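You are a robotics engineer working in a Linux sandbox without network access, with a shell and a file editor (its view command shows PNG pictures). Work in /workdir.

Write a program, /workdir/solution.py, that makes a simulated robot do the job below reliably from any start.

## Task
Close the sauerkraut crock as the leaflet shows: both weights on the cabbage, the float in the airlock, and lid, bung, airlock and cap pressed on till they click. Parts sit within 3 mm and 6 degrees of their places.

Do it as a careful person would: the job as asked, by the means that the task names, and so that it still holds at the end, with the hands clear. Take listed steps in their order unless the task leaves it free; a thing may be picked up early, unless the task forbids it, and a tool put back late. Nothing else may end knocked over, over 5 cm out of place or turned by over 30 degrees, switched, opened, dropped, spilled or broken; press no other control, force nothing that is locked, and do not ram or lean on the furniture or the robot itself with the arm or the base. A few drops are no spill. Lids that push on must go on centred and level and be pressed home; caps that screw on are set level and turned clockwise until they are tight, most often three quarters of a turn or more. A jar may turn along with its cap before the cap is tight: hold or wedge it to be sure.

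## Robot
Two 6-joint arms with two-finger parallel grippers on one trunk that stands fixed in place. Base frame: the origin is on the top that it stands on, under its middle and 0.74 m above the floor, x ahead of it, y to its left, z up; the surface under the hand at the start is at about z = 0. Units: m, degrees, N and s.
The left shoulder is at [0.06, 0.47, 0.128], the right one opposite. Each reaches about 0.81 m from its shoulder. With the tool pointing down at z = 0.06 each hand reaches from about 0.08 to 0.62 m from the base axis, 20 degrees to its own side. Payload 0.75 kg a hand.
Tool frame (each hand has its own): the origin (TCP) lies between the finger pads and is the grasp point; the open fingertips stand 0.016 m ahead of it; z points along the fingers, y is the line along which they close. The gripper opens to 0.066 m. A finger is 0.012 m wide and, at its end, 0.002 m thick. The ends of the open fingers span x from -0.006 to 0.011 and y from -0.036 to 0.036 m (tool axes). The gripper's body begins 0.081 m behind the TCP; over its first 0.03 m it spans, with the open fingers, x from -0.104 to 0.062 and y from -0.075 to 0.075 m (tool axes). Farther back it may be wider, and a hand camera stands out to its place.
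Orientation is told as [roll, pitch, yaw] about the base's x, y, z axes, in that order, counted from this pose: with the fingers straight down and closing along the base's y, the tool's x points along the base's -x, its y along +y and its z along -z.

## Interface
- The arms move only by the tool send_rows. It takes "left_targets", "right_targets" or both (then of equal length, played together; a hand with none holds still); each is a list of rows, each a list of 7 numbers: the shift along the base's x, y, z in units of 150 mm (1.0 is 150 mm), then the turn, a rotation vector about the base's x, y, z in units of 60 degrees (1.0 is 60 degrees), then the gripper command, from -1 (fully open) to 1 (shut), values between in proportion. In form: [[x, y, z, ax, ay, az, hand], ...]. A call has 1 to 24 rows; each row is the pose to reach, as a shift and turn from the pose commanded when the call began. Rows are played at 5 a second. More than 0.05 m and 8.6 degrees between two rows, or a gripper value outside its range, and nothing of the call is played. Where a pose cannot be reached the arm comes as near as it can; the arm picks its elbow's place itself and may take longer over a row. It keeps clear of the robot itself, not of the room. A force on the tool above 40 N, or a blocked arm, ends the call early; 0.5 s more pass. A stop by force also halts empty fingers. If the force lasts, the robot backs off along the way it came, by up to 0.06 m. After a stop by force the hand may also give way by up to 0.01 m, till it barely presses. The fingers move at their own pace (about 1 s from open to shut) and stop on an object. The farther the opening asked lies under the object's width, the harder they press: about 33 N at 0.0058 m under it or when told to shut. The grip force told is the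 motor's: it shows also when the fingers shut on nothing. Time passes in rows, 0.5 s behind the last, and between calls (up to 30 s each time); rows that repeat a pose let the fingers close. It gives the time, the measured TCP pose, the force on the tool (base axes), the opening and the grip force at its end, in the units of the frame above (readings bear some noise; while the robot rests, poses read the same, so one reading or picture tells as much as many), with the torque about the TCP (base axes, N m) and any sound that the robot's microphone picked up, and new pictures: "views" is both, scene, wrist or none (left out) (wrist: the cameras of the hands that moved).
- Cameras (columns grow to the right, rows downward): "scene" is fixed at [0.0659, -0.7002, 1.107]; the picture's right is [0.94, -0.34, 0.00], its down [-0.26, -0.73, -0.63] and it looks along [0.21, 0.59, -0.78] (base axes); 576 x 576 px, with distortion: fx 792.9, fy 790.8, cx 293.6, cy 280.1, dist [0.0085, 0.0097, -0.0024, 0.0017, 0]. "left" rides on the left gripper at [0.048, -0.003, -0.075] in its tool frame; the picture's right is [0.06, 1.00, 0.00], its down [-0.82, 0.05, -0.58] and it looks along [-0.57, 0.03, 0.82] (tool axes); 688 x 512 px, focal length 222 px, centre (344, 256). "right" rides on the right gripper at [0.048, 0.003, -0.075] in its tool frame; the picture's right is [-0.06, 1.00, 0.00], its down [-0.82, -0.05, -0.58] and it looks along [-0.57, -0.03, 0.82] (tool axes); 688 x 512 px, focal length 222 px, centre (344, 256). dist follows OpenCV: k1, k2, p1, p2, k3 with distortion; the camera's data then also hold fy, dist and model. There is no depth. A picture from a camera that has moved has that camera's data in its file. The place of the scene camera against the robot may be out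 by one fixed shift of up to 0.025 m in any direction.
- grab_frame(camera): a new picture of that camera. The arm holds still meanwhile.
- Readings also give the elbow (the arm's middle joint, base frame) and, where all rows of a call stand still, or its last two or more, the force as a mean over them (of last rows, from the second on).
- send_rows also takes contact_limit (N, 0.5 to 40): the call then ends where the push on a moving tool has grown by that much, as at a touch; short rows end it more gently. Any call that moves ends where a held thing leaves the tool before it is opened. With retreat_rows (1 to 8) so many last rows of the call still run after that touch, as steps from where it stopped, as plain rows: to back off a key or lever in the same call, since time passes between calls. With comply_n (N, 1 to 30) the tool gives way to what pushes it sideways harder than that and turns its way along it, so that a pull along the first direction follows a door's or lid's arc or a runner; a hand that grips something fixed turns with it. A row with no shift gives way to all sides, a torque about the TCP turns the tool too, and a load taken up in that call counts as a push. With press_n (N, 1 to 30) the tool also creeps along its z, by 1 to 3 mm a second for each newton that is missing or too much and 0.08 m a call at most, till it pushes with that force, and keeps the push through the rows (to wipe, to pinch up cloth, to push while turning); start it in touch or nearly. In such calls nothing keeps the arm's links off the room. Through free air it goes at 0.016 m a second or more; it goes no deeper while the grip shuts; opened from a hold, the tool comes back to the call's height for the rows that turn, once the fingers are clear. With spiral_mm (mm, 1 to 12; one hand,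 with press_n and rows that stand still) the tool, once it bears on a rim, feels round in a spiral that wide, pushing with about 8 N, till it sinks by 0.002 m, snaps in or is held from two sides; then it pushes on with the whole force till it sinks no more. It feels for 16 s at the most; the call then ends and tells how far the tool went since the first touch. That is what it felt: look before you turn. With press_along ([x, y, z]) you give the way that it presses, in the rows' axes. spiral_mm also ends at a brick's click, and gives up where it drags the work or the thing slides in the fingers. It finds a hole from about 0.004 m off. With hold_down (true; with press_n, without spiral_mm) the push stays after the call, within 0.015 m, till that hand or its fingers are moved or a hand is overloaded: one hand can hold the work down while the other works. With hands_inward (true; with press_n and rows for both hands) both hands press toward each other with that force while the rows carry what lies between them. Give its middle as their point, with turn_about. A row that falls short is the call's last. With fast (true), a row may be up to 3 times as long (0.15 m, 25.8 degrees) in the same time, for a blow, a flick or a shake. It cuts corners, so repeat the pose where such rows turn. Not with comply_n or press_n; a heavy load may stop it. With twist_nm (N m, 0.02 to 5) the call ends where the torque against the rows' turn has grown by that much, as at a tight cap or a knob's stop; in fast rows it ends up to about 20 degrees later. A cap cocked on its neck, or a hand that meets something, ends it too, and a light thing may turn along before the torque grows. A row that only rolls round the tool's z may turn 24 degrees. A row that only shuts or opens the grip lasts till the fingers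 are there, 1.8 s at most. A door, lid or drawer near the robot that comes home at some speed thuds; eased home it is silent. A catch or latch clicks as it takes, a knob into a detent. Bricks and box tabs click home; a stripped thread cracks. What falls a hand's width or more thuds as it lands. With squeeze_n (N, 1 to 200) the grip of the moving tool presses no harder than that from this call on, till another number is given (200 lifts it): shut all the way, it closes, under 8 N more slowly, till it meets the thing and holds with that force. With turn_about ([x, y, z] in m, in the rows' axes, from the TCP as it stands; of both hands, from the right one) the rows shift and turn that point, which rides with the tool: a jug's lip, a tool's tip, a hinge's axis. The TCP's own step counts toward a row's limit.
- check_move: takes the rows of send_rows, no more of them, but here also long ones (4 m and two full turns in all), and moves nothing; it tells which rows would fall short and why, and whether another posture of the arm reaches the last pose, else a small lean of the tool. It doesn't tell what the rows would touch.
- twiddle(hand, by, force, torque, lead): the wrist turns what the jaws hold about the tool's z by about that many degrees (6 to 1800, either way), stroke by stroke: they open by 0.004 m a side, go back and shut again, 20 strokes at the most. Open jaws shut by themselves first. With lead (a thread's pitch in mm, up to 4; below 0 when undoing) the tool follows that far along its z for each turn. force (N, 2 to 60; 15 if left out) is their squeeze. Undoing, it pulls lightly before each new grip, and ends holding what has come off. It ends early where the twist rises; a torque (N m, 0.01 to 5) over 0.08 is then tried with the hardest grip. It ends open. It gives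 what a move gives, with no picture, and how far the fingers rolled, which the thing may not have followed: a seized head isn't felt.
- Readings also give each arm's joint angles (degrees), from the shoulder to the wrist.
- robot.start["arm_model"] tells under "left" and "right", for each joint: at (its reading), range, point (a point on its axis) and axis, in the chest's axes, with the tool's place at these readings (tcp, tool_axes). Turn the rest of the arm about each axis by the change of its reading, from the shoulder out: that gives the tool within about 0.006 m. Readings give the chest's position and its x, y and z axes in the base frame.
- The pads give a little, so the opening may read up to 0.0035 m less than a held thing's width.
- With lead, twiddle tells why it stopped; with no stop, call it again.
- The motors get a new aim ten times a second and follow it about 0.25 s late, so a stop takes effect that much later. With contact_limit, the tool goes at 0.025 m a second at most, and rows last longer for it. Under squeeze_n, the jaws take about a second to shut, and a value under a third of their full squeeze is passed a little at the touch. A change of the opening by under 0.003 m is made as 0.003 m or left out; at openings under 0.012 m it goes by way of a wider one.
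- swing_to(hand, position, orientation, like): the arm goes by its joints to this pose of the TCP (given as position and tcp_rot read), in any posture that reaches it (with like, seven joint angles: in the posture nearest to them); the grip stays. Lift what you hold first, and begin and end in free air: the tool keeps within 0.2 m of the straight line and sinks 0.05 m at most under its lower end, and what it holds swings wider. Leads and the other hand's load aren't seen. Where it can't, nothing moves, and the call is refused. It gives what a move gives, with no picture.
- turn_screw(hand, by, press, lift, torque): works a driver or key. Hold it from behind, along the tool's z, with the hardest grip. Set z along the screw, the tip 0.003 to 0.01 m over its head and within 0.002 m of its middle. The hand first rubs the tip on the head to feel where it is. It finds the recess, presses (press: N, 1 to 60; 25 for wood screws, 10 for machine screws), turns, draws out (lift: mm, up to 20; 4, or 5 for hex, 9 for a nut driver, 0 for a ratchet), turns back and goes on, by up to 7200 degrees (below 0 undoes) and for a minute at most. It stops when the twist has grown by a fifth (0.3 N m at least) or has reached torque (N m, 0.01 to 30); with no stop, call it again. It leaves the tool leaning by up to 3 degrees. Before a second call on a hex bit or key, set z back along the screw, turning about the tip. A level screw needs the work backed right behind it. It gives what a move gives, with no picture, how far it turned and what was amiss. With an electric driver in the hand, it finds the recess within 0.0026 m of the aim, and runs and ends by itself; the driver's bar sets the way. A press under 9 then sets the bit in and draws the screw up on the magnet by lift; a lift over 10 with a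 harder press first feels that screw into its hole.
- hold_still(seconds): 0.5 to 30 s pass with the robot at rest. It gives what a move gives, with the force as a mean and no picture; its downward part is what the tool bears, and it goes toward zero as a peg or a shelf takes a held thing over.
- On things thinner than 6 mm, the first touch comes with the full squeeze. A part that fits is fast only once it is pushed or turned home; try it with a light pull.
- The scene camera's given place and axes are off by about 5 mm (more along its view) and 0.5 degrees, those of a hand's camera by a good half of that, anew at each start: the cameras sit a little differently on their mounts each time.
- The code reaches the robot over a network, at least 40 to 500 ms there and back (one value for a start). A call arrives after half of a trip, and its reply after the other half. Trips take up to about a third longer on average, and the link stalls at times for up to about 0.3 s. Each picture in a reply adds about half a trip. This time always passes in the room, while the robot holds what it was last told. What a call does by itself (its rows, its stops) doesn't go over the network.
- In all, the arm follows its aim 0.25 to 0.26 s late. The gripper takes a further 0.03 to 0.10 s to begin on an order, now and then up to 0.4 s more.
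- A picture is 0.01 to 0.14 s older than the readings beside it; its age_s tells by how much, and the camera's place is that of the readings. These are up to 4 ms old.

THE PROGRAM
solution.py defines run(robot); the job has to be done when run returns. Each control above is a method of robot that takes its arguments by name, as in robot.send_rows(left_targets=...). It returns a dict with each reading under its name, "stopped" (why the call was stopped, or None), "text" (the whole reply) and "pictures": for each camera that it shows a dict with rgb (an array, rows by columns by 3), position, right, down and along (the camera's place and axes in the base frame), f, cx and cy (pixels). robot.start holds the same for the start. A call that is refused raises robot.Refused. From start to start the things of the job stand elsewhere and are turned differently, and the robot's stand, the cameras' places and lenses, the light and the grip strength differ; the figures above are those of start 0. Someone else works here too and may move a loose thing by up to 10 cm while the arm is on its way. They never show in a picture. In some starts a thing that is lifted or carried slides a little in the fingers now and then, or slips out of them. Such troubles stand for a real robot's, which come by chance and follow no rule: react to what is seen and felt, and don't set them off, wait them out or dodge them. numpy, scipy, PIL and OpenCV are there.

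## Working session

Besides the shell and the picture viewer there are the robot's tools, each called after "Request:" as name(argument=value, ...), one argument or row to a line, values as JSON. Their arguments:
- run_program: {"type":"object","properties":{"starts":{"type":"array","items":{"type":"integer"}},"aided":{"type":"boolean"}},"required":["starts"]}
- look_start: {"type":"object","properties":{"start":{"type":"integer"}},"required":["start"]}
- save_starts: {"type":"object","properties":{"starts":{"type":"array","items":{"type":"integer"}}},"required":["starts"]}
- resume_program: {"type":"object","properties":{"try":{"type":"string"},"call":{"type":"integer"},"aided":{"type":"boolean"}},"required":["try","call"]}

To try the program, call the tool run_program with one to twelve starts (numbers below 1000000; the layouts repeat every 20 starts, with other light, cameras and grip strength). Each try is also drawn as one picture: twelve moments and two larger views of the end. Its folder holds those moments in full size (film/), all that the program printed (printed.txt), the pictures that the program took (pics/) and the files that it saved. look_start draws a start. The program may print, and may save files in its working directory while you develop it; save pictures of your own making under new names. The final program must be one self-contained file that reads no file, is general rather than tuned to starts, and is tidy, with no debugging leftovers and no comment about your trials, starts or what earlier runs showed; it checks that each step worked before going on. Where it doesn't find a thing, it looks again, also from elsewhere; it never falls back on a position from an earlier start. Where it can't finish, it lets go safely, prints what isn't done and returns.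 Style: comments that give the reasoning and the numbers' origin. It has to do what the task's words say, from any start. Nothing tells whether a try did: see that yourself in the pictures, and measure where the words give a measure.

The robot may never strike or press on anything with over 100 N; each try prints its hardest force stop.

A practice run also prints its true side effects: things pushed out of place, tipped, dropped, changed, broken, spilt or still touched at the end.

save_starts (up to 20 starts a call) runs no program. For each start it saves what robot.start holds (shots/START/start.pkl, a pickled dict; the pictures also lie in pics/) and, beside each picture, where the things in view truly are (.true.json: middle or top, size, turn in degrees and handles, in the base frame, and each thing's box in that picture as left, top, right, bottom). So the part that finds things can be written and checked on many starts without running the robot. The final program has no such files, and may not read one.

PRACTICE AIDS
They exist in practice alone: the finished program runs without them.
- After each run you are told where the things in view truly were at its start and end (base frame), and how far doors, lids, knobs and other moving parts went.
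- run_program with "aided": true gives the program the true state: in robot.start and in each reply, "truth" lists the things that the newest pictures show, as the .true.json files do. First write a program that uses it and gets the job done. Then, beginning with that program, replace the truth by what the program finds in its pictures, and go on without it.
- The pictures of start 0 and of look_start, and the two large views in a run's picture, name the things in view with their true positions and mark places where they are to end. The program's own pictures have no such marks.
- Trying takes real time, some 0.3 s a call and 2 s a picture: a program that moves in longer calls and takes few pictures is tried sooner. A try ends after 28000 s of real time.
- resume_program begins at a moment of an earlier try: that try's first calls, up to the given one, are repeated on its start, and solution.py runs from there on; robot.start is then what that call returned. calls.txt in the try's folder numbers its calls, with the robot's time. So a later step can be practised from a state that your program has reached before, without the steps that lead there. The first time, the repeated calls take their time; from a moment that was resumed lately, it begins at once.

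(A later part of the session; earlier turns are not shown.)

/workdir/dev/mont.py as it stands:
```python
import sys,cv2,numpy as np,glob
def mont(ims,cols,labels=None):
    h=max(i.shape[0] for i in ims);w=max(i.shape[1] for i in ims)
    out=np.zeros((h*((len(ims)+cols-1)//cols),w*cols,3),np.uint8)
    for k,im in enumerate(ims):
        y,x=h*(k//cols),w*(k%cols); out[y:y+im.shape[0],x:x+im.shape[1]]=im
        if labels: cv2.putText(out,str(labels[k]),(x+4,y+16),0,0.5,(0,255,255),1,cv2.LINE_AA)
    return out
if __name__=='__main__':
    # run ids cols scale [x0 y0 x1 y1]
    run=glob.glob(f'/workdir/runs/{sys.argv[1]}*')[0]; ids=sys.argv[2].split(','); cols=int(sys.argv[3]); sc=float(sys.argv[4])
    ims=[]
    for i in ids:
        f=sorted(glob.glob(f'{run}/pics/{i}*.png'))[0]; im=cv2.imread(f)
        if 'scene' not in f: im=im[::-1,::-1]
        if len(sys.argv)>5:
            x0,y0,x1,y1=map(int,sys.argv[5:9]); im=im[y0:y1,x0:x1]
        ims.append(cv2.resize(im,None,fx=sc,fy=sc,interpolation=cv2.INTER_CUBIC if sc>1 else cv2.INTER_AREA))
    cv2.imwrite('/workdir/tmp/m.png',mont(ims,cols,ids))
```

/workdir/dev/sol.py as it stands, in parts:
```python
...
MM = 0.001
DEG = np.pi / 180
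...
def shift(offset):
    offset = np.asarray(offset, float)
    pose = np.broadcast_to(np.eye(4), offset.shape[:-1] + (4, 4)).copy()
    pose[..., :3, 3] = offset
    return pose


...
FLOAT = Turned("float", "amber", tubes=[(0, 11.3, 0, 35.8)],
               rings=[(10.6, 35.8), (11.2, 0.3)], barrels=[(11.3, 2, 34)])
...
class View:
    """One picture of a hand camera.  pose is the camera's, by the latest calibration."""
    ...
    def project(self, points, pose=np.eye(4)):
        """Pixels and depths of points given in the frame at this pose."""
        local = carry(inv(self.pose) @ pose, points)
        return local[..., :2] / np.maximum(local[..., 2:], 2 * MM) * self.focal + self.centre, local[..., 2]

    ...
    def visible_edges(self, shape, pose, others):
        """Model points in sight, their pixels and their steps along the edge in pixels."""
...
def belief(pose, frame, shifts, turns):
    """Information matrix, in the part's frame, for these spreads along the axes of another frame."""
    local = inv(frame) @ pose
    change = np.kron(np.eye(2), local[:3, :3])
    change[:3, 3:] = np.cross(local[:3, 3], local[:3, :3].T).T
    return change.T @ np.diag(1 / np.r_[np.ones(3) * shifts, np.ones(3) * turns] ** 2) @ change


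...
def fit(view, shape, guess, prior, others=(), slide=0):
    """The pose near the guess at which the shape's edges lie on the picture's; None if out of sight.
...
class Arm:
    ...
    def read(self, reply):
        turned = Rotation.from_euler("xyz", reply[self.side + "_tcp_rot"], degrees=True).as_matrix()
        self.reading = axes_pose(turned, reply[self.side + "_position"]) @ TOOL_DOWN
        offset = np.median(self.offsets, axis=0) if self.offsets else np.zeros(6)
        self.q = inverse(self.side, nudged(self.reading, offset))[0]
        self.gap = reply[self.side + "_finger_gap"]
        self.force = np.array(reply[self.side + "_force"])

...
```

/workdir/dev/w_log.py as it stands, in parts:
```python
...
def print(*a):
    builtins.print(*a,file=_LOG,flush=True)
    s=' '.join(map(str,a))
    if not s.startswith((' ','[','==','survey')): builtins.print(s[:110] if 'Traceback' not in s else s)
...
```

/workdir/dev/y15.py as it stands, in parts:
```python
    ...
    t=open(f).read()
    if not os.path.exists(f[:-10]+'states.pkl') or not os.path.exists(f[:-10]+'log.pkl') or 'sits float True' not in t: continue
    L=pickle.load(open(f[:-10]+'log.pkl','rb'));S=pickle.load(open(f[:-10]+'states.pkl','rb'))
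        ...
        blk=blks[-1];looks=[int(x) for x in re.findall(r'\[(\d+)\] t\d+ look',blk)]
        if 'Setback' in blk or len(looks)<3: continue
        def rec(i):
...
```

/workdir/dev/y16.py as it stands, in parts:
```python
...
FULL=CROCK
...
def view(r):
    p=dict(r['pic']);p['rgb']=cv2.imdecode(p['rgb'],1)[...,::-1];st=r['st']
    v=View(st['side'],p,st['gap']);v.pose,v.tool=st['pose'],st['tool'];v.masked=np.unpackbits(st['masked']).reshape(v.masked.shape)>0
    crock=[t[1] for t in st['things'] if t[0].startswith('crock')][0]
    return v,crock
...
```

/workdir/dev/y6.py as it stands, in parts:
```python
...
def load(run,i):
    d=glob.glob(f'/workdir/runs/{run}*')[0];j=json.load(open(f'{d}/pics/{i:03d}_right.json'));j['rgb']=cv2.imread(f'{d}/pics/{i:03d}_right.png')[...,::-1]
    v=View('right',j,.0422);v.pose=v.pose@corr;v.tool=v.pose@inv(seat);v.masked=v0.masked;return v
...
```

Request:
run_program(
  starts=[616,617,618,619,620,621],
  aided=true,
)

```text
start 616: the program ran to its end; ended at 653 s after 371 calls; force stops 0; side effects: none; picture: runs/059_start616/film.png
truly, at the start (base frame, m): sauerkraut crock middle [0.308, -0.076, 0.068], turned 48.0 degrees; crock weight middle [0.325, 0.115, 0.016], turned 81.0 degrees; crock weight middle [0.283, 0.344, 0.016], turned 135.0 degrees; airlock float middle [0.219, 0.12, 0.018], turned 76.0 degrees; crock lid middle [0.182, -0.307, 0.018], turned -76.0 degrees; rubber bung middle [0.489, 0.121, 0.013], turned -71.0 degrees; airlock cup middle [0.586, -0.194, 0.019], turned -137.0 degrees; airlock cap middle [0.421, -0.282, 0.008], turned -17.0 degrees
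truly, at the end (base frame, m): sauerkraut crock middle [0.308, -0.076, 0.068], turned 48.0 degrees; crock lid middle [0.308, -0.076, 0.145], turned -75.0 degrees; rubber bung middle [0.308, -0.076, 0.162], turned -102.0 degrees; airlock cup middle [0.308, -0.076, 0.192], turned -108.0 degrees; airlock cap middle [0.308, -0.076, 0.226], turned 14.0 degrees
aside airlock
The crock is closed.
END MB 199 cpu 48 t 652.7 calls 372

start 617: the program ran to its end; ended at 1291 s after 615 calls; force stops 0; side effects: none; picture: runs/059_start617/film.png
truly, at the start (base frame, m): sauerkraut crock middle [0.478, -0.013, 0.068], turned -19.0 degrees; crock weight middle [0.178, 0.296, 0.016], turned -121.0 degrees; crock weight middle [0.225, 0.461, 0.016], turned 108.0 degrees; airlock float middle [0.277, 0.185, 0.018], turned 140.0 degrees; crock lid middle [0.206, -0.224, 0.018], turned -100.0 degrees; rubber bung middle [0.325, 0.363, 0.013], turned 177.0 degrees; airlock cup middle [0.245, -0.034, 0.019], turned 130.0 degrees; airlock cap middle [0.456, -0.19, 0.008], turned -120.0 degrees; leaflet middle [0.528, 0.406, 0.133], turned -85.0 degrees; mason jar middle [0.6, -0.29, 0.063], turned -99.0 degrees
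truly, at the end (base frame, m): sauerkraut crock middle [0.478, -0.013, 0.068], turned -19.0 degrees; airlock float middle [0.476, -0.014, 0.207], turned 118.0 degrees; crock lid middle [0.478, -0.013, 0.145], turned 33.0 degrees; rubber bung middle [0.478, -0.013, 0.162], turned 26.0 degrees; airlock cup middle [0.478, -0.013, 0.192], turned -140.0 degrees; airlock cap middle [0.456, -0.19, 0.008], turned -120.0 degrees; leaflet middle [0.528, 0.406, 0.133], turned -85.0 degrees; canning jar middle [0.6, -0.52, 0.083], turned -77.0 degrees; mason jar middle [0.612, -0.4, 0.063], turned -88.0 degrees; mason jar middle [0.6, -0.29, 0.063], turned -99.0 degrees
Setback: the weight doesn't go all the way in
Setback: the right arm was stopped: stopped in row 7 (right hand): the held thing left the tool; the commanded
Setback: the float isn't where it was
Setback: the float is nowhere to be seen
Setback: the float is nowhere to be seen
Setback: the float is nowhere to be seen
Setback: the float is nowhere to be seen
Setback: the float is nowhere to be seen
Setback: the float is nowhere to be seen
Not done: the float isn't in its place; the cap isn't in its place.
END MB 285 cpu 55 t 1290.4 calls 616

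start 618: the program ran to its end; ended at 655 s after 392 calls; force stops 0; side effects: none; picture: runs/059_start618/film.png
truly, at the start (base frame, m): sauerkraut crock middle [0.414, 0.117, 0.068], turned -14.0 degrees; crock weight middle [0.188, 0.153, 0.016], turned 126.0 degrees; crock weight middle [0.375, 0.315, 0.016], turned 37.0 degrees; airlock float middle [0.511, 0.379, 0.018], turned -77.0 degrees; crock lid middle [0.362, -0.13, 0.018], turned 159.0 degrees; rubber bung middle [0.398, 0.465, 0.013], turned -126.0 degrees; airlock cup middle [0.588, 0.031, 0.019], turned 69.0 degrees; airlock cap middle [0.555, -0.124, 0.008], turned 139.0 degrees; leaflet middle [0.68, 0.353, 0.133], turned -85.0 degrees; mason jar middle [0.7, -0.24, 0.063], turned -99.0 degrees
truly, at the end (base frame, m): sauerkraut crock middle [0.414, 0.117, 0.068], turned -14.0 degrees; crock lid middle [0.414, 0.117, 0.145], turned 169.0 degrees; rubber bung middle [0.414, 0.117, 0.162], turned -167.0 degrees; airlock cup middle [0.414, 0.117, 0.192], turned 155.0 degrees; airlock cap middle [0.414, 0.117, 0.226], turned -151.0 degrees; leaflet middle [0.68, 0.353, 0.133], turned -85.0 degrees; canning jar middle [0.7, -0.47, 0.083], turned -77.0 degrees
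aside airlock
aside cap
The crock is closed.
END MB 203 cpu 51 t 655.1 calls 393

start 619: the program ran to its end; ended at 727 s after 377 calls; force stops 0; side effects: none; picture: runs/059_start619/film.png
truly, at the start (base frame, m): sauerkraut crock middle [0.359, -0.086, 0.068], turned 178.0 degrees; crock weight middle [0.307, 0.186, 0.016], turned 15.0 degrees; crock weight middle [0.318, 0.377, 0.016], turned 97.0 degrees; airlock float middle [0.475, 0.044, 0.018], turned 157.0 degrees; crock lid middle [0.332, -0.366, 0.018], turned 175.0 degrees; rubber bung middle [0.512, 0.288, 0.013], turned 81.0 degrees; airlock cup middle [0.613, -0.219, 0.019], turned 136.0 degrees; airlock cap middle [0.546, -0.35, 0.008], turned -137.0 degrees; leaflet middle [0.684, 0.18, 0.133], turned -91.0 degrees
truly, at the end (base frame, m): sauerkraut crock middle [0.359, -0.086, 0.068], turned 178.0 degrees; airlock float middle [0.361, -0.087, 0.207], turned -160.0 degrees; crock lid middle [0.359, -0.086, 0.145], turned -153.0 degrees; rubber bung middle [0.359, -0.086, 0.162], turned -176.0 degrees; airlock cup middle [0.359, -0.086, 0.192], turned -134.0 degrees; airlock cap middle [0.359, -0.086, 0.226], turned -108.0 degrees
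Setback: the bung isn't where it was
aside airlock
The crock is closed.
END MB 216 cpu 51 t 726.6 calls 378

start 620: the program ran to its end; ended at 706 s after 371 calls; force stops 0; side effects: none; picture: runs/059_start620/film.png
truly, at the start (base frame, m): sauerkraut crock middle [0.341, 0.085, 0.068], turned 61.0 degrees; crock weight middle [0.341, 0.34, 0.016], turned 21.0 degrees; crock weight middle [0.481, 0.448, 0.016], turned -11.0 degrees; airlock float middle [0.205, 0.469, 0.018], turned -35.0 degrees; crock lid middle [0.29, -0.219, 0.018], turned 116.0 degrees; rubber bung middle [0.361, 0.486, 0.013], turned -116.0 degrees; airlock cup middle [0.5, 0.171, 0.019], turned 73.0 degrees; airlock cap middle [0.568, -0.052, 0.008], turned -35.0 degrees; leaflet middle [0.69, 0.277, 0.133], turned -84.0 degrees
truly, at the end (base frame, m): sauerkraut crock middle [0.341, 0.084, 0.068], turned 61.0 degrees; airlock float middle [0.34, 0.087, 0.207], turned 124.0 degrees; crock lid middle [0.341, 0.084, 0.145], turned -33.0 degrees; rubber bung middle [0.341, 0.084, 0.162], turned -166.0 degrees; airlock cup middle [0.341, 0.084, 0.192], turned 120.0 degrees; airlock cap middle [0.341, 0.084, 0.226], turned 15.0 degrees; canning jar middle [0.7, -0.47, 0.083], turned -77.0 degrees
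Setback: the weight isn't where it was
C ([-1.0, 3.0], 0) [-1.4, 2.3] -> ([-1.0, 3.0], 0) [-1.0, 1.9]
The crock is closed.
END MB 204 cpu 42 t 706.3 calls 372

start 621: the program ran to its end; ended at 702 s after 364 calls; force stops 0; side effects: none; picture: runs/059_start621/film.png
truly, at the start (base frame, m): sauerkraut crock middle [0.27, -0.017, 0.068], turned -96.0 degrees; crock weight middle [0.158, 0.263, 0.016], turned -49.0 degrees; crock weight middle [0.381, 0.202, 0.016], turned -50.0 degrees; airlock float middle [0.467, 0.056, 0.018], turned 6.0 degrees; crock lid middle [0.255, -0.289, 0.018], turned 30.0 degrees; rubber bung middle [0.213, 0.371, 0.013], turned -44.0 degrees; airlock cup middle [0.452, -0.017, 0.019], turned -152.0 degrees; airlock cap middle [0.56, 0.063, 0.008], turned 166.0 degrees
truly, at the end (base frame, m): sauerkraut crock middle [0.27, -0.017, 0.068], turned -96.0 degrees; crock lid middle [0.27, -0.017, 0.145], turned 47.0 degrees; rubber bung middle [0.27, -0.017, 0.162], turned 166.0 degrees; airlock cup middle [0.27, -0.017, 0.192], turned -95.0 degrees; airlock cap middle [0.27, -0.017, 0.226], turned 137.0 degrees; leaflet middle [0.667, 0.36, 0.133], turned -88.0 degrees; canning jar middle [0.7, -0.52, 0.083], turned -77.0 degrees
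Setback: the weight isn't where it was
aside airlock
The crock is closed.
END MB 204 cpu 50 t 701.9 calls 365
```

```bash
cd /workdir/runs; for s in 616 617 618 619 620 621; do echo "#### $s"; sed -n '/== insert float/,/== take cap/p' 059_start$s/detail.txt | cut -c1-280 | head -24; done
```

```text
#### 616
== insert float at 209.1 q [57.  5. 83.  0. 69. -4.] lean 24
[311] t560 look r gap 22.5 | crock err[ 3.2 -0.5 -0.4] tilt 0.2/0 sup 0.95 | held float err[ 3.3  0.7 -0.2] tilt 0.3/1 sup 0.90 slid [ 0.1  0.1 -0.1]mm [ 0.  -0.1 -0. ]deg
   lower -0.1 from [-1.4  0.1 32.8] via [-0.2 -0.4 24.5] [ 0.1 -0.1 15.9] [-0.1 -0.8  6.5] [ 0.3 -0.3  3. ] [ 0.4 -0.9 -0.1] ang [-0.4  0.2  0.1] F[4.4 8.6 4.1]
[317] t568 look r gap 22.5 | crock err[ 3.2 -0.4 -0.4] tilt 0.2/0 sup 0.93 | held float err[ 2.9  0.  -0.5] tilt 0.5/0 sup 0.89 slid [-0. -0.  0.]mm [-0.   0.1  0. ]deg
   lower -0.5 from [ 0.2 -1.   4. ] via [0.5 0.2 1.5] [ 0.1 -0.3 -0.5] ang [-0.1  0.4  0.1] F[4.7 8.1 3.8]
   lower 0.2 from [ 0.1 -0.3 14. ] via [ 0.3 -0.2  7.4] [ 0.2 -0.2  2. ] [-0.4  0.3  0.2] ang [-0.1  0.5  0. ] F[4.  8.5 3. ]
   lower 1.0 from [-0.4  0.3  9.2] via [-0.5  0.4  2.5] [-0.2 -0.2  1. ] ang [ 0.   0.5 -0. ] F[5.3 8.2 3. ]
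   relocate float [0.6 0.3 2.8]mm [ 0.5 -0.3  0. ]deg
[328] t584 look r gap 66.0 | float err[ 2.5 -1.   0. ] tilt 0.1/0 sup 0.73
   sits float True [0.8 1.2 0. ]mm [  0.1  -0.  -20. ]deg
== take cap right  3.5 lean 15 at [ 424. -282.    8.] to [312. -76. 217.]
#### 617
== insert float at 209.2 q [47. 24. 63.  2. 49. -6.] lean 45
[354] t633 look r gap 22.4 | crock err[ 5.5  1.6 -0.2] tilt 0.4/0 sup 1.0 | held float err[3.4 2.2 1. ] tilt 0.7/0 sup 0.98 slid [-0.2 -0.3  0. ]mm [-0.2  0.1  0. ]deg
   lower 0.4 from [-1.2 -1.4 30.8] via [ 0.3 -0.6 24.7] [ 0.8 -0.5 15. ] [ 0.1 -1.3  5.1] [-0.5  0.7  1.7] [-0.4 -0.6  0.4] ang [-0.5  0.6 -0. ] F[7.4 6.9 3. ]
[360] t640 look r gap 22.4 | crock err[ 5.5  1.7 -0. ] tilt 0.4/0 sup 0.95 | held float err[3.8 2.1 1.4] tilt 0.8/1 sup 1.00 slid [ 0.1  0.3 -0.1]mm [ 0.   0.1 -0. ]deg
   lower -0.7 from [-0.5 -0.5  4.6] via [-0.1 -0.2  3.3] [ 0.  -0.5 -0.7] ang [-0.1  0.3  0. ] F[6.  6.  0.4]
   lower -1.0 from [-0.1 -0.4 13.8] via [ 0.5 -0.2  7.2] [ 0.7 -0.1  3.8] [-0.3  0.8 -1. ] ang [ 0.2  0.6 -0.1] F[7.9 8.4 2.4]
   lower 0.2 from [-0.4  0.8  8. ] via [-1.   0.2  5.1] [-0.6 -0.7  2.7] [-0.2 -0.3  0.2] ang [0.1 0.6 0.2] F[7.3 7.1 3. ]
[372] t657 look r gap 66.1 | float err[6.7 3.  0.3] tilt 0.0/0 sup None
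Setback: the float isn't where it was
Setback: the float is nowhere to be seen
Setback: the float is nowhere to be seen
Setback: the float is nowhere to be seen
Setback: the float is nowhere to be seen
Setback: the float is nowhere to be seen
Setback: the float is nowhere to be seen
Not done: the float isn't in its place; the cap isn't in its place.
END MB 285 cpu 55 t 1290.4 calls 616
#### 618
== insert float at 209.1 q [-46.  11.  74.   2.  70.  -5.] lean 23
[300] t514 look l gap 22.4 | crock err[-8.  -0.7 -0.4] tilt 0.2/0 sup 0.93 | held float err[-7.6 -0.4 -0.5] tilt 0.2/1 sup 0.93 slid [-0.1 -0.   0. ]mm [-0.1  0.   0. ]deg
   lower 0.8 from [ 0.8 -1.3 33.5] via [-1.1 -0.3 27.9] [-0.6  0.1 18.9] [-0.7  0.9 10. ] [0.  0.4 3.1] [-0.2  0.3  0.8] ang [ 0.7  0.3 -0.2] F[ 7.1 -7.2  4.5]
[306] t520 look l gap 22.4 | crock err[-8.  -0.7 -0.3] tilt 0.2/0 sup 0.9 | held float err[-7.5 -0.8  0. ] tilt 0.9/0 sup 0.99 slid [-0.1  0.   0.1]mm [-0.   0.2  0. ]deg
   lower 0.3 from [-0.2  0.6  5.4] via [-0.3 -0.7  2.2] [-0.2 -0.9  0.2] [-0.9  0.2  0.3] [-1.2  0.4  0.3] ang [ 0.2  0.1 -0. ] F[ 1.9 -2.7 -0.3]
   lower -2.6 from [-1.2  0.4 14.8] via [ 1.8  0.2 13.6] [ 0.9 -0.6  2.9] [ 0.7 -0.4  1.6] [-0.5  0.6 -2.6] ang [ 0.7  0.1 -0.1] F[ 7.4 -7.2  3.6]
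   lower -0.7 from [-0.6  0.6  6.4] via [-0.4 -0.   4.8] [-0.9  0.5 -0.7] ang [ 0.7  0.1 -0.1] F[ 7.1 -8.1  3.3]
   relocate float [-1.5 -1.   3.5]mm [-0.6 -0.4 -0. ]deg
[320] t538 look l gap 66.1 | float err[-9.9 -0.1  0.1] tilt 0.1/0 sup 0.65
   sits float True [-0.4 -1.9 -0. ]mm [ -0.1  -0.  -30. ]deg
== take cap right  7.5 lean 23 at [ 547. -124.    8.] to [180.  20.   0.]
#### 619
== insert float at 209.1 q [-64.  28.  57.   6.  50.  -3.] lean 44
[311] t618 look l gap 22.1 | crock err[ 3.2  0.8 -0.5] tilt 0.2/0 sup 0.93 | held float err[ 1.3  0.4 -0.1] tilt 0.5/1 sup 1.00 slid [ 0.1 -0.  -0.1]mm [ 0.1  0.  -0. ]deg
   lower -0.7 from [-1.9  3.7 36. ] via [-0.5  2.9 29.1] [ 0.5  0.7 17.1] [0.3 0.2 4.4] [ 0.1 -0.8  2.3] [-0.  -0.6 -0.7] ang [0.8 0.2 0.2] F[  7.4 -13.5   5.6]
[317] t625 look l gap 22.1 | crock err[ 3.1  0.9 -0.5] tilt 0.2/0 sup 0.98 | held float err[1.3 0.8 0.2] tilt 1.0/1 sup 0.97 slid [-0. -0. -0.]mm [ 0.1 -0.1  0. ]deg
   lower 0.5 from [-0.1 -0.4  3.8] via [-0.3  0.1  1.3] [-0.5 -0.2  1.4] [-0.9 -0.6 -0.9] [-1.3 -0.2  1.9] [0.9 1.  1. ] [-1.3  0.9  0.5] ang [ 0.3 -0.4 -0.1] F[-2.   2.6 -4. ]
   lower -0.2 from [-1.3  0.9 15. ] via [-0.4 -0.9 12.6] [0.3 0.5 5.4] [0.3 0.3 1. ] [-0.3 -0.2 -0.2] ang [ 0.5 -0.5 -0.1] F[  4.7 -10.1   3.2]
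   lower 1.0 from [-0.3 -0.2  8.8] via [-0.3 -0.5  1. ] ang [ 0.6 -0.3  0.1] F[  4.7 -10.9   3.3]
[332] t647 look l gap 66.0 | float err[0.9 1.6 0. ] tilt 0.1/0 sup 0.82
   sits float True [ 0.6 -0.2  0.1]mm [-0.1  0.  40. ]deg
== take cap right  2.2 lean 23 at [ 551. -348.    8.] to [361. -85. 217.]
#### 620
== insert float at 209.1 q [-55.   8.  79.   1.  70.  -5.] lean 23
[277] t550 look l gap 22.4 | crock err[-3.   0.5 -0.4] tilt 0.2/0 sup 0.96 | held float err[-3.4  0.1 -0.1] tilt 0.3/1 sup 0.99 slid [-0.1  0.2 -0.3]mm [ 0.1 -0.1  0. ]deg
   lower 0.8 from [-0.8  0.3 33. ] via [-1.2  0.4 26.4] [-1.  -0.6 17.5] [ 1.1  0.7 10.5] [0.8 0.9 1.4] [-0.9 -0.2  0.8] ang [ 0.4  0.1 -0.4] F[ 3.5 -4.7  2.7]
[283] t558 look l gap 22.4 | crock err[-3.1  0.5 -0.4] tilt 0.2/0 sup 0.96 | held float err[-3.6  0.6 -0.1] tilt 0.6/0 sup 0.99 slid [0.2 0.  0.1]mm [ 0.1 -0.2  0. ]deg
   lower 0.6 from [-0.9 -0.2  5.5] via [-0.6 -0.7  2.8] [-0.8 -0.3 -1.5] [-1.   0.  -1.6] [0.9 0.8 0.2] [0.8 0.8 0.4] [0.1 0.2 0.6] ang [ 0.1 -0.3  0.2] F[ 4.  -4.8  0.8]
   lower 0.9 from [ 0.   0.2 15.1] via [ 1.  -1.3  9.8] [-2.2 -0.6  3.5] [-0.8  0.2  3.3] [1.6 0.7 0.7] [ 0.4 -0.5  0.9] ang [ 0.1 -0.4 -0.1] F[ 5.2 -7.2  2.2]
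   lower -0.3 from [ 0.4 -0.5  9.9] via [ 0.  -0.4  3. ] [-0.1 -0.3 -0.3] ang [ 0.1 -0.3 -0.2] F[ 4.9 -5.7  3.1]
[300] t585 look l gap 65.9 | float err[-3.3 -0.3  0. ] tilt 0.1/0 sup 0.72
   sits float False [-0.8  2.3  0. ]mm [ -0.1  -0.  160. ]deg
   sits float True [-0.8  2.3  0. ]mm [ -0.1  -0.  160. ]deg
== centre
[303] t589 look l gap 65.9 | crock err[-3.   0.3 -0.4] tilt 0.2/0 sup 0.95 | float err[-3.  -0.4  0. ] tilt 0.0/0 sup 0.8
   lower 2.4 from [ 0.5 -0.8 39.2] via [-0.8  1.1 32.7] [-0.3  0.9 25.9] [-0.1  0.2 19.5] [-0.4 -0.7 11.3] [ 0.2 -0.1  4.8] [0.1 0.1 2.4] [0.2 0.1 2.4] [0.1 0.2 2.4] ang [-0.4 -0.2 -0.1] F[ 5.3 -7.   4.9]
   lower 4.3 from [-0.8  2.2  0. ] via [-0.6  1.8 -0. ] [-0.2  0.2  2.5] [-0.1  0.2  2.8] [0.1 0.4 3.3] [-0.5 -0.3  3.5] [-0.3 -0.3  3.7] [-0.  -0.4  3.8] [ 1.5 -0.2  4.3] ang [-1.4 -0.5  0.1] F[ 0.6 -1.6  1.1]
[323] t620 look l gap 65.9 | float err[-2.8 -0.6  0.1] tilt 0.1/0 sup 0.87
C ([-1.0, 3.0], 0) [-1.4, 2.3] -> ([-1.0, 3.0], 0) [-1.0, 1.9]
   sits float True [-0.4  1.9  0. ]mm [  0.1   0.  160. ]deg
== take cap right  4.9 lean 38 at [565. -53.   8.] to [338.  84. 217.]
#### 621
== insert float at 211.1 q [-67.  12.  76.   0.  62.  -1.] lean 31
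[300] t596 look l gap 22.3 | crock err[ 0.8  1.9 -0.3] tilt 0.2/0 sup 0.99 | held float err[2.5 3.1 0.8] tilt 0.1/1 sup 0.96 slid [ 0.  0. -0.]mm [-0.   0.1  0. ]deg
   lower -1.9 from [ 0.7  2.3 31.7] via [ 0.   1.1 22.5] [-1.   0.8 17.2] [0.7 0.9 9.5] [-0.2 -0.3  1.5] [ 0.1 -0.3 -1.9] ang [ 0.8  0.  -0.4] F[ 4.5 -8.2  4.1]
[306] t604 look l gap 22.3 | crock err[ 0.8  1.8 -0.2] tilt 0.2/0 sup 0.96 | held float err[1.6 3.  1.3] tilt 0.8/1 sup 0.95 slid [-0. -0. -0.]mm [-0.   0.1  0. ]deg
   lower 0.2 from [ 0.1 -0.5  2.6] via [-0.5 -0.7 -0.1] [-0.8 -0.6 -0.1] [0.5 0.2 0.2] ang [ 0.4 -0.1 -0.1] F[ 4.1 -6.4  2.8]
   lower -1.5 from [ 0.6  0.2 14.7] via [0.7 0.8 8.2] [-0.4  1.2  3. ] [-0.8 -0.7  1.5] [-1.2 -0.8  0.9] [-0.1  0.  -1.5] ang [ 0.2 -0.3 -0.1] F[ 3.  -5.8  1.3]
   lower 0.3 from [-0.   0.   5.5] via [ 0.  -0.4  2.6] [-0.3  0.2  0.3] ang [ 0.1 -0.3 -0.2] F[ 3.8 -9.1  3.5]
[320] t626 look l gap 66.0 | float err[1.1 2.5 0.3] tilt 0.1/0 sup 0.77
   sits float True [2.1 0.4 0. ]mm [  0.   -0.1 -20. ]deg
== take cap left  4.1 lean 30 at [560.  66.   7.] to [271. -15. 217.]
```

```bash
cd /workdir/dev; cat > y19.py <<'E'
import pickle,sys
from sol import *
from mont import mont
run=sys.argv[1];L=pickle.load(open(f'/workdir/runs/{run}/log.pkl','rb'))
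a,b=int(sys.argv[2]),int(sys.argv[3]);ims=[];labs=[]
for i in range(a,min(b,len(L))):
    for side,p in L[i][2]['pictures'].items():
        if side=='scene': continue
        T={t['name']:t for t in L[i][2].get('truth') or []}
        if 'airlock cup' not in T: continue
        p=dict(p);im=cv2.imdecode(p['rgb'],1);p['rgb']=im[...,::-1];v=View(side,p,.066)
        c=np.array(T['airlock cup']['centre']);px,d=v.project(np.array([c+[0,0,.03]]))
        box=[t for t in L[i][2]['truth'] if t['name']=='airlock cup'][0].get('box')
        r=v.focal*.04/d[0];px=px[0]
        M=np.array([[-125/r,0,125+125/r*px[0]],[0,-125/r,125+125/r*px[1]]])
        ims.append(cv2.warpAffine(im,M,(250,250),flags=cv2.INTER_CUBIC));labs.append(f'{i}{side[0]} d{d[0]*1e3:.0f}')
cv2.imwrite('/workdir/tmp/m.png',mont(ims[:16],4,labs[:16]))
E
python y19.py 059_start617 335 420; grep -n "look" ../runs/059_start617/detail.txt | tail -12 | cut -c1-160
```

```text
101:[290] t527 look r gap 53.9 | airlock err[ 5.8  0.9 -0.7] tilt 89.8/90 sup 0.96
102:[292] t529 look r gap 53.9 | airlock err[ 5.8  0.9 -0.7] tilt 89.7/90 sup 0.98
104:[302] t543 look r gap 36.4 | held airlock err[5.4 1.  0.5] tilt 89.7/90 sup 0.92 slid [ 0.1 -0.1 -0.1]mm [-0.1  0.   0. ]deg
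106:[306] t555 look r gap 36.4 | crock err[ 5.6  1.7 -0.4] tilt 0.2/0 sup 0.92 | held airlock err[4.2 1.2 1.3] tilt 0.5/1 sup 0.94 slid [0.1 0.1 0.1]mm [ 0.1 -0
108:[313] t564 look r gap 36.4 | crock err[ 5.6  1.6 -0.3] tilt 0.2/0 sup 0.91 | held airlock err[4.3 1.1 1.4] tilt 0.8/1 sup 0.95 slid [-0.1 -0.  -0. ]mm [-0. 
119:[334] t594 look r gap 65.8 | crock err[ 5.9  1.3 -0.3] tilt 0.4/0 sup 0.96
121:[338] t608 look r gap 50.0 | float err[ 4.6  1.4 -0.7] tilt 0.2/0 sup 0.88
122:[340] t610 look r gap 50.0 | float err[ 4.7  1.4 -0.7] tilt 0.3/0 sup 0.96
124:[351] t626 look r gap 22.4 | held float err[ 4.7  0.9 -0.6] tilt 0.6/0 sup 0.93 slid [ 0.3  0.1 -0.2]mm [-0.4 -0.2 -0. ]deg
126:[354] t633 look r gap 22.4 | crock err[ 5.5  1.6 -0.2] tilt 0.4/0 sup 1.0 | held float err[3.4 2.2 1. ] tilt 0.7/0 sup 0.98 slid [-0.2 -0.3  0. ]mm [-0.2  0
128:[360] t640 look r gap 22.4 | crock err[ 5.5  1.7 -0. ] tilt 0.4/0 sup 0.95 | held float err[3.8 2.1 1.4] tilt 0.8/1 sup 1.00 slid [ 0.1  0.3 -0.1]mm [ 0.   
132:[372] t657 look r gap 66.1 | float err[6.7 3.  0.3] tilt 0.0/0 sup None
```

View /workdir/tmp/m.png

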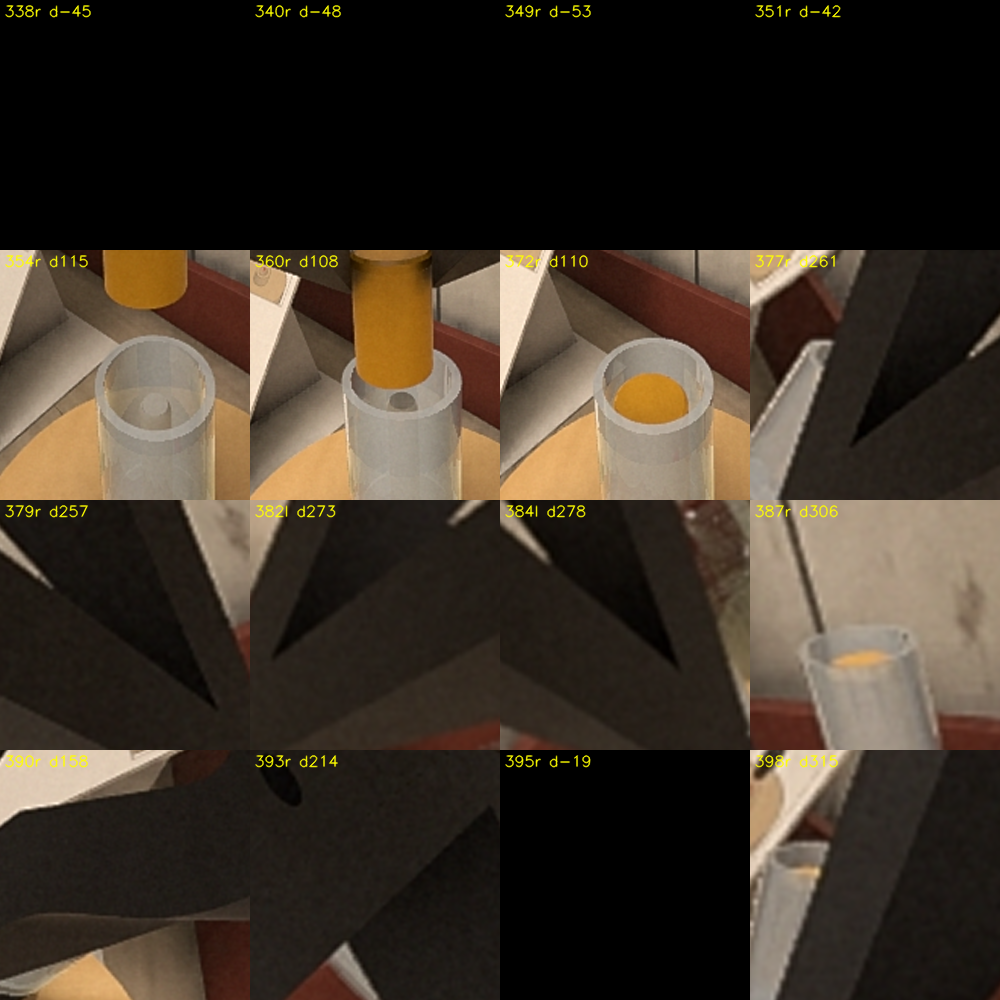

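```bash
cd /workdir/dev; sed -i "s/if not os.path.exists(f\[:-10\]+'states.pkl') or not os.path.exists(f\[:-10\]+'log.pkl') or 'sits float True' not in t: continue/if not os.path.exists(f[:-10]+'states.pkl') or not os.path.exists(f[:-10]+'log.pkl') or 'insert float' not in t: continue/; s/if 'Setback' in blk or len(looks)<3: continue/if ('Setback' in blk and \"float isn't where\" not in blk) or len(looks)<3: continue/" y15.py; python y15.py 024 025 026 028 029 030 031 032 033 034 036 051 052 053 059; cat > y20.py <<'E'
from y16 import *
from mont import mont
R=[]
for d in D:
    r=d['after']
    if d['name']!='float' or not r: continue
    v,crock=view(r);p=[t for t in r['st']['things'] if t[0]=='float']
    if not p: continue
    pose=p[0][1];oth=[(FULL,crock)]
    pts,px,st=v.visible_edges(FLOAT,pose,oth)
    f=fit(v,FLOAT,pose,belief(pose,pose@shift(FLOAT.middle),(4*MM,4*MM,.8*MM),.3*DEG),oth,3)
    top=(pts[:,2]>.035)
    R.append((f.support if f else 0,f.seen if f else 0,len(pts),top.sum(),d['run'],p[0][2],v,f.pose if f else pose,oth))
a=np.array([x[:4] for x in R]);print(len(R));print(np.percentile(a,[0,1,3,10,50],axis=0))
R.sort(key=lambda x:x[0]);ims=[];labs=[]
for x in R[:12]:
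    print(*np.round(x[:4],2),x[4],x[5]);v=x[6];c,dd=v.project(np.array([[0,0,.036]]),x[7]);s=5;c=c[0]
    M=np.array([[-s,0,160+s*c[0]],[0,-s,160+s*c[1]]],float);im=cv2.warpAffine(v.rgb[...,::-1],M,(320,320),flags=cv2.INTER_CUBIC)
    for q in v.visible_edges(FLOAT,x[7],x[8])[1]: cv2.circle(im,tuple(np.rint(M@np.r_[q,1]).astype(int)),2,(255,0,0),-1)
    ims.append(im);labs.append(f'{x[4][-3:]} {x[0]:.2f}')
cv2.imwrite('/workdir/tmp/m.png',mont(ims,4,labs))
E
python y20.py
```

```text
837
138
[[ 0.59 30.59 37.   33.  ]
 [ 0.62 32.05 37.   33.  ]
 [ 0.67 33.23 38.   33.  ]
 [ 0.72 38.   39.   33.  ]
 [ 0.83 41.92 44.   33.  ]]
0.59 41.0 40.0 33.0 052_start493 (np.float64(0.6829268292682927), np.float64(41.0))
0.59 37.0 38.0 33.0 059_start617 None
0.65 40.0 39.0 33.0 034_start452 (np.float64(0.6585365853658537), np.float64(41.0))
0.66 38.0 40.0 33.0 032_start417 (np.float64(0.625), np.float64(40.0))
0.67 41.23 43.0 33.0 034_start444 (np.float64(0.6676462123754577), np.float64(41.23524896555086))
0.68 41.0 39.0 33.0 030_start381 (np.float64(0.725), np.float64(40.0))
0.68 38.0 40.0 33.0 036_start477 (np.float64(0.6842105263157895), np.float64(38.0))
0.69 42.0 41.0 33.0 032_start412 (np.float64(0.6341463414634146), np.float64(41.0))
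0.69 42.96 47.0 33.0 059_start618 (np.float64(0.6515468648891979), np.float64(42.96510071520386))
0.7 40.0 39.0 33.0 036_start479 (np.float64(0.7435897435897436), np.float64(39.0))
0.7 41.69 43.0 33.0 033_start438 (np.float64(0.6280372578650372), np.float64(41.68150000802789))
0.71 45.32 48.0 33.0 059_start616 (np.float64(0.7284988891280807), np.float64(45.32584969853716))
```

View /workdir/tmp/m.png

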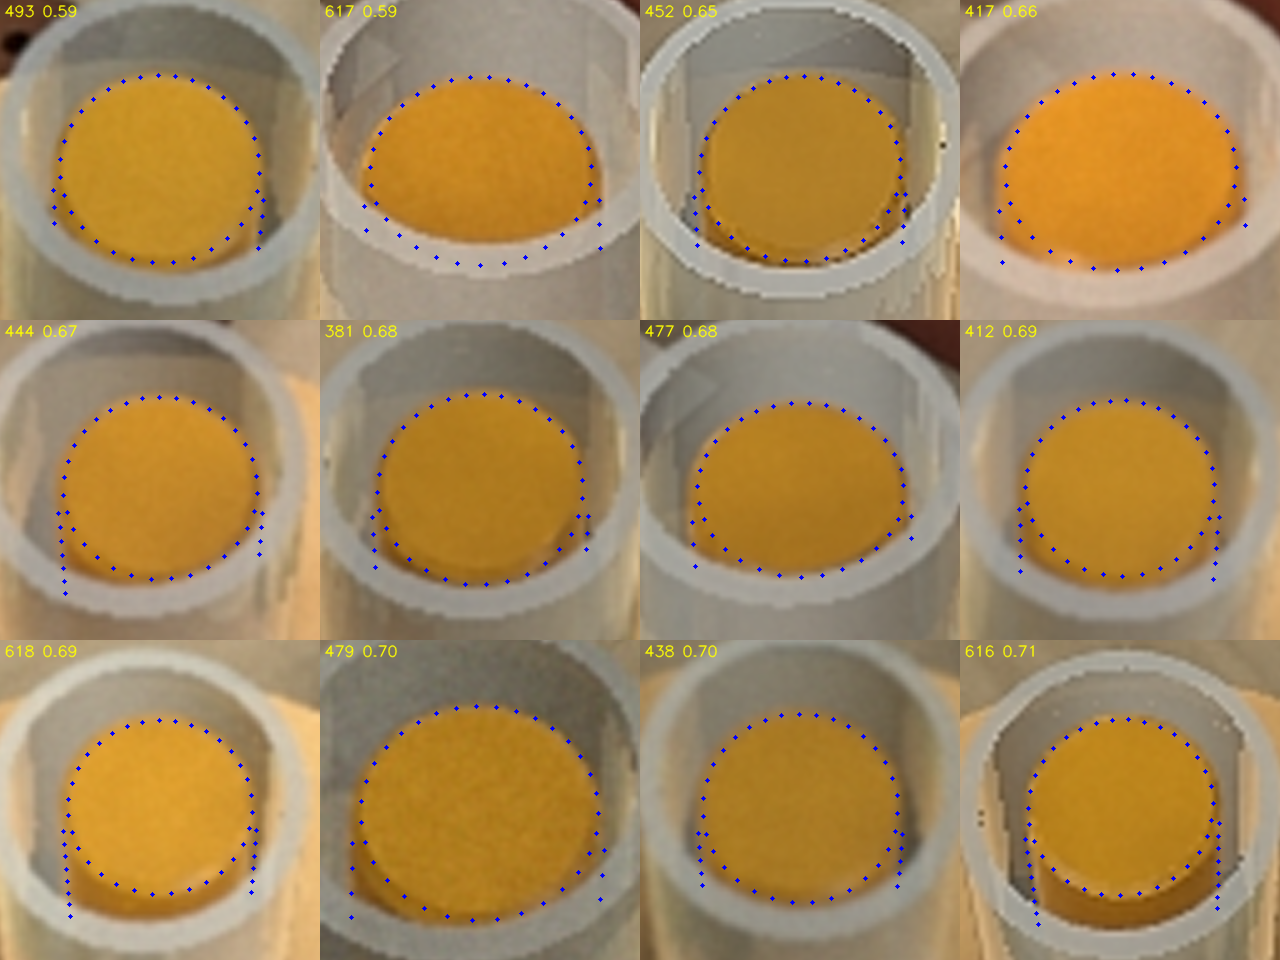

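```bash
cd /workdir/dev; cat > y21.py <<'E'
import pickle,sys,glob,os
from sol import *
from mont import mont
C=[]
for f in sorted(glob.glob('/workdir/runs/0[1-5]*/detail.txt')):
    t=open(f).read()
    if ('found' not in t or 'float' not in ''.join(l for l in t.split('\n') if 'found' in l)) or not os.path.exists(f[:-10]+'log.pkl'): continue
    L=pickle.load(open(f[:-10]+'log.pkl','rb'))
    for i,(n,kw,d) in enumerate(L):
        for side,p in d['pictures'].items():
            T=[x for x in d.get('truth') or [] if x['name']=='airlock float']
            if side=='scene' or not T or T[0]['tilt']<60: continue
            p=dict(p);im=cv2.imdecode(p['rgb'],1);p['rgb']=im[...,::-1];v=View(side,p,.066)
            px,dd=v.project(np.array([T[0]['centre']]))
            if .05<dd[0]<.15 and (abs(px[0]-v.centre)<220).all(): C.append((f.split('/')[3],i,T[0]['tilt'],dd[0],px[0],im,v.focal))
print(len(C),sorted({(c[0],c[2]) for c in C}))
ims=[];labs=[]
for c in C[::max(1,len(C)//20)][:20]:
    r=c[6]*.035/c[3];M=np.array([[-110/r,0,110+110/r*c[4][0]],[0,-110/r,110+110/r*c[4][1]]])
    ims.append(cv2.warpAffine(c[5],M,(220,220),flags=cv2.INTER_CUBIC));labs.append(f'{c[0][-3:]}:{c[1]} {c[2]}')
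if ims: cv2.imwrite('/workdir/tmp/m.png',mont(ims,5,labs))
E
python y21.py; python y14.py 059 | tail -6; ls /workdir/runs/0[34]*/pics -d | wc -l; grep -l "float is upside\|aside float" /workdir/runs/*/printed.txt | head -20
```

```text
8 [('034_start440', 90), ('034_start454', 90)]
est      across/along mean [-0.21, -0.69] sd [0.58, 0.78] r pct [1.4 1.5 1.6 1.6]
059_start620 pred [-0.2  2.9] tilt 0 after [-1.  3.] end [-1.  3.] est [-0.8  2.3] lean 23
059_start616 pred [2.4 2.7] tilt 0 after [2. 2.] end [2. 2.] est [0.8 1.2] lean 24
059_start619 pred [ 2.7 -2.9] tilt 1 after [ 2. -1.] end [ 2. -1.] est [ 0.6 -0.2] lean 44
059_start618 pred [ 0.3 -1.8] tilt 0 after [ 1. -2.] end [ 0. -2.] est [-0.4 -1.9] lean 23
059_start621 pred [ 2.6 -0.5] tilt 1 after [2. 0.] end [2. 0.] est [2.1 0.4] lean 31
74
/workdir/runs/019_start6/printed.txt
/workdir/runs/027_start305/printed.txt
/workdir/runs/031_start394/printed.txt
```

View /workdir/tmp/m.png

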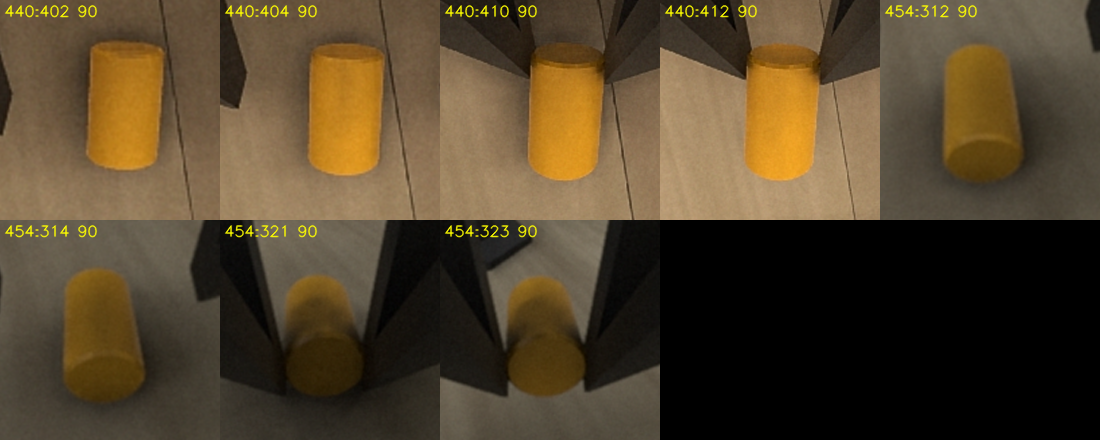

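```bash
cd /workdir; sed -n 300,324p runs/059_start620/calls.txt; cat > solution.py <<'E'
import numpy as np
def run(robot):
    def go(d, n=4):
        rows = [[*(np.array(d) / 150 * min(1, (k + 1) / n)), 0, 0, 0, 1] for k in range(n + 2)]
        r = robot.send_rows(left_targets=rows, views="wrist")
        T = {t["name"]: t for t in r["truth"]}
        f = T.get("airlock float")
        print(d, np.round(np.array(r["left_position"]) * 1e3, 1), r["left_force"], f and (f["centre"], f["tilt"]), T["airlock cup"]["centre"], T["airlock cup"]["tilt"], r.get("heard"), r["stopped"])
    go([0, 0, 0], 1)
    go([0, 0, -3])
    for d in ([0, -5], [0, -5], [0, -5], [0, 5], [0, 5], [0, 5], [0, 5], [0, 5], [0, -5], [0, -5], [5, 0], [5, 0], [5, 0], [-5, 0], [-5, 0], [-5, 0], [-5, 0], [-5, 0], [-5, 0]):
        go([*d, 0])
E
```

```text
300 584.9 s grab_frame
301 587.2 s send_rows
302 588.6 s send_rows
303 588.9 s grab_frame
304 592.4 s send_rows
305 593.8 s send_rows
306 595.2 s send_rows
307 596.6 s send_rows
308 598.0 s send_rows
309 599.4 s send_rows
310 600.8 s send_rows
311 602.2 s send_rows
312 603.6 s send_rows
313 605.0 s send_rows
314 606.4 s send_rows
315 607.8 s send_rows
316 609.2 s send_rows
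317 610.6 s send_rows
318 612.0 s send_rows
319 613.4 s send_rows
320 614.8 s send_rows
321 617.0 s send_rows
322 619.6 s send_rows
323 619.9 s grab_frame
324 622.5 s send_rows
```

Request:
resume_program(
  try="059_start620",
  call=312,
  aided=true,
)

```text
start 620: the program ran to its end; ended at 648 s after 21 calls; force stops 0; side effects: kraut bell is still touched; picture: runs/060_start620/film.png
truly, at the start (base frame, m): sauerkraut crock middle [0.341, 0.085, 0.068], turned 61.0 degrees; crock weight middle [0.341, 0.34, 0.016], turned 21.0 degrees; crock weight middle [0.481, 0.448, 0.016], turned -11.0 degrees; airlock float middle [0.205, 0.469, 0.018], turned -35.0 degrees; crock lid middle [0.29, -0.219, 0.018], turned 116.0 degrees; rubber bung middle [0.361, 0.486, 0.013], turned -116.0 degrees; airlock cup middle [0.5, 0.171, 0.019], turned 73.0 degrees; airlock cap middle [0.568, -0.052, 0.008], turned -35.0 degrees; leaflet middle [0.69, 0.277, 0.133], turned -84.0 degrees
truly, at the end (base frame, m): sauerkraut crock middle [0.341, 0.084, 0.068], turned 61.0 degrees; airlock float middle [0.341, 0.085, 0.208], turned 162.0 degrees; crock lid middle [0.341, 0.084, 0.145], turned -33.0 degrees; rubber bung middle [0.341, 0.084, 0.162], turned -166.0 degrees; airlock cup middle [0.341, 0.084, 0.192], turned 120.0 degrees; airlock cap middle [0.568, -0.052, 0.008], turned -35.0 degrees; leaflet middle [0.69, 0.277, 0.133], turned -84.0 degrees; canning jar middle [0.7, -0.47, 0.083], turned -77.0 degrees
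[0, 0, 0] [341.4  81.1 243.3] [4.1, -7.0, 4.6] ([0.34, 0.087, 0.207], 0) [0.341, 0.085, 0.192] 0 None None
[0, 0, -3] [341.4  81.2 243.2] [3.1, -5.5, 7.3] ([0.34, 0.087, 0.207], 0) [0.341, 0.085, 0.192] 0 None None
[0, -5, 0] [341.3  81.3 243.3] [-3.5, 5.5, -1.2] ([0.34, 0.087, 0.207], 0) [0.341, 0.085, 0.192] 0 None None
[0, -5, 0] [342.5  78.6 243.5] [-3.1, 6.7, -1.1] ([0.341, 0.085, 0.207], 0) [0.341, 0.084, 0.192] 0 None None
[0, -5, 0] [342.5  75.4 243.1] [-6.5, 10.5, -0.3] ([0.341, 0.086, 0.208], 9) [0.341, 0.084, 0.192] 0 None None
[0, 5, 0] [342.5  75.4 243.1] [1.3, -1.7, 5.6] ([0.341, 0.086, 0.208], 9) [0.341, 0.084, 0.192] 0 None None
[0, 5, 0] [342.   75.9 243.2] [3.3, -7.0, 6.3] ([0.341, 0.086, 0.208], 9) [0.341, 0.084, 0.192] 0 None None
[0, 5, 0] [340.3  79.6 243.3] [4.1, -8.4, 6.6] ([0.34, 0.087, 0.207], 0) [0.341, 0.085, 0.192] 0 None None
[0, 5, 0] [339.1  83.  243.6] [3.3, -7.4, 4.9] ([0.341, 0.086, 0.207], 6) [0.341, 0.085, 0.192] 0 None None
[0, 5, 0] [338.2  88.5 242.6] [3.3, -7.3, 6.0] ([0.341, 0.085, 0.208], 13) [0.341, 0.085, 0.192] 0 None None
[0, -5, 0] [338.2  89.2 242.6] [-4.7, 4.2, -2.5] ([0.341, 0.085, 0.208], 13) [0.341, 0.085, 0.192] 0 None None
[0, -5, 0] [340.4  87.6 242.8] [-5.0, 7.5, -0.1] ([0.34, 0.084, 0.208], 12) [0.341, 0.084, 0.192] 0 None None
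[5, 0, 0] [343.1  84.3 243.6] [-5.0, 4.3, -1.0] ([0.342, 0.085, 0.207], 0) [0.341, 0.084, 0.192] 0 None None
[5, 0, 0] [346.7  83.7 243.4] [-5.2, 5.3, -1.1] ([0.341, 0.083, 0.208], 12) [0.341, 0.084, 0.192] 0 None None
[5, 0, 0] [348.4  83.  243.1] [-7.9, 8.2, 0.1] ([0.341, 0.084, 0.208], 13) [0.341, 0.084, 0.192] 0 None None
[-5, 0, 0] [348.4  82.9 243.1] [-0.5, -1.5, 5.0] ([0.341, 0.084, 0.208], 13) [0.341, 0.084, 0.192] 0 None None
[-5, 0, 0] [348.2  83.  243. ] [3.0, -4.5, 6.5] ([0.341, 0.084, 0.208], 13) [0.341, 0.084, 0.192] 0 None None
[-5, 0, 0] [347.2  83.7 243.1] [7.1, -7.1, 6.5] ([0.341, 0.083, 0.208], 12) [0.341, 0.085, 0.192] 0 None None
[-5, 0, 0] [344.8  86.  243. ] [7.2, -5.7, 5.7] ([0.342, 0.083, 0.208], 10) [0.341, 0.084, 0.192] 0 None None
[-5, 0, 0] [341.8  87.3 243. ] [6.0, -5.2, 5.3] ([0.343, 0.084, 0.208], 10) [0.341, 0.084, 0.192] 0 None None
[-5, 0, 0] [333.   85.8 242.4] [4.8, -5.2, 4.9] ([0.341, 0.085, 0.208], 12) [0.341, 0.084, 0.192] 0 None None
```

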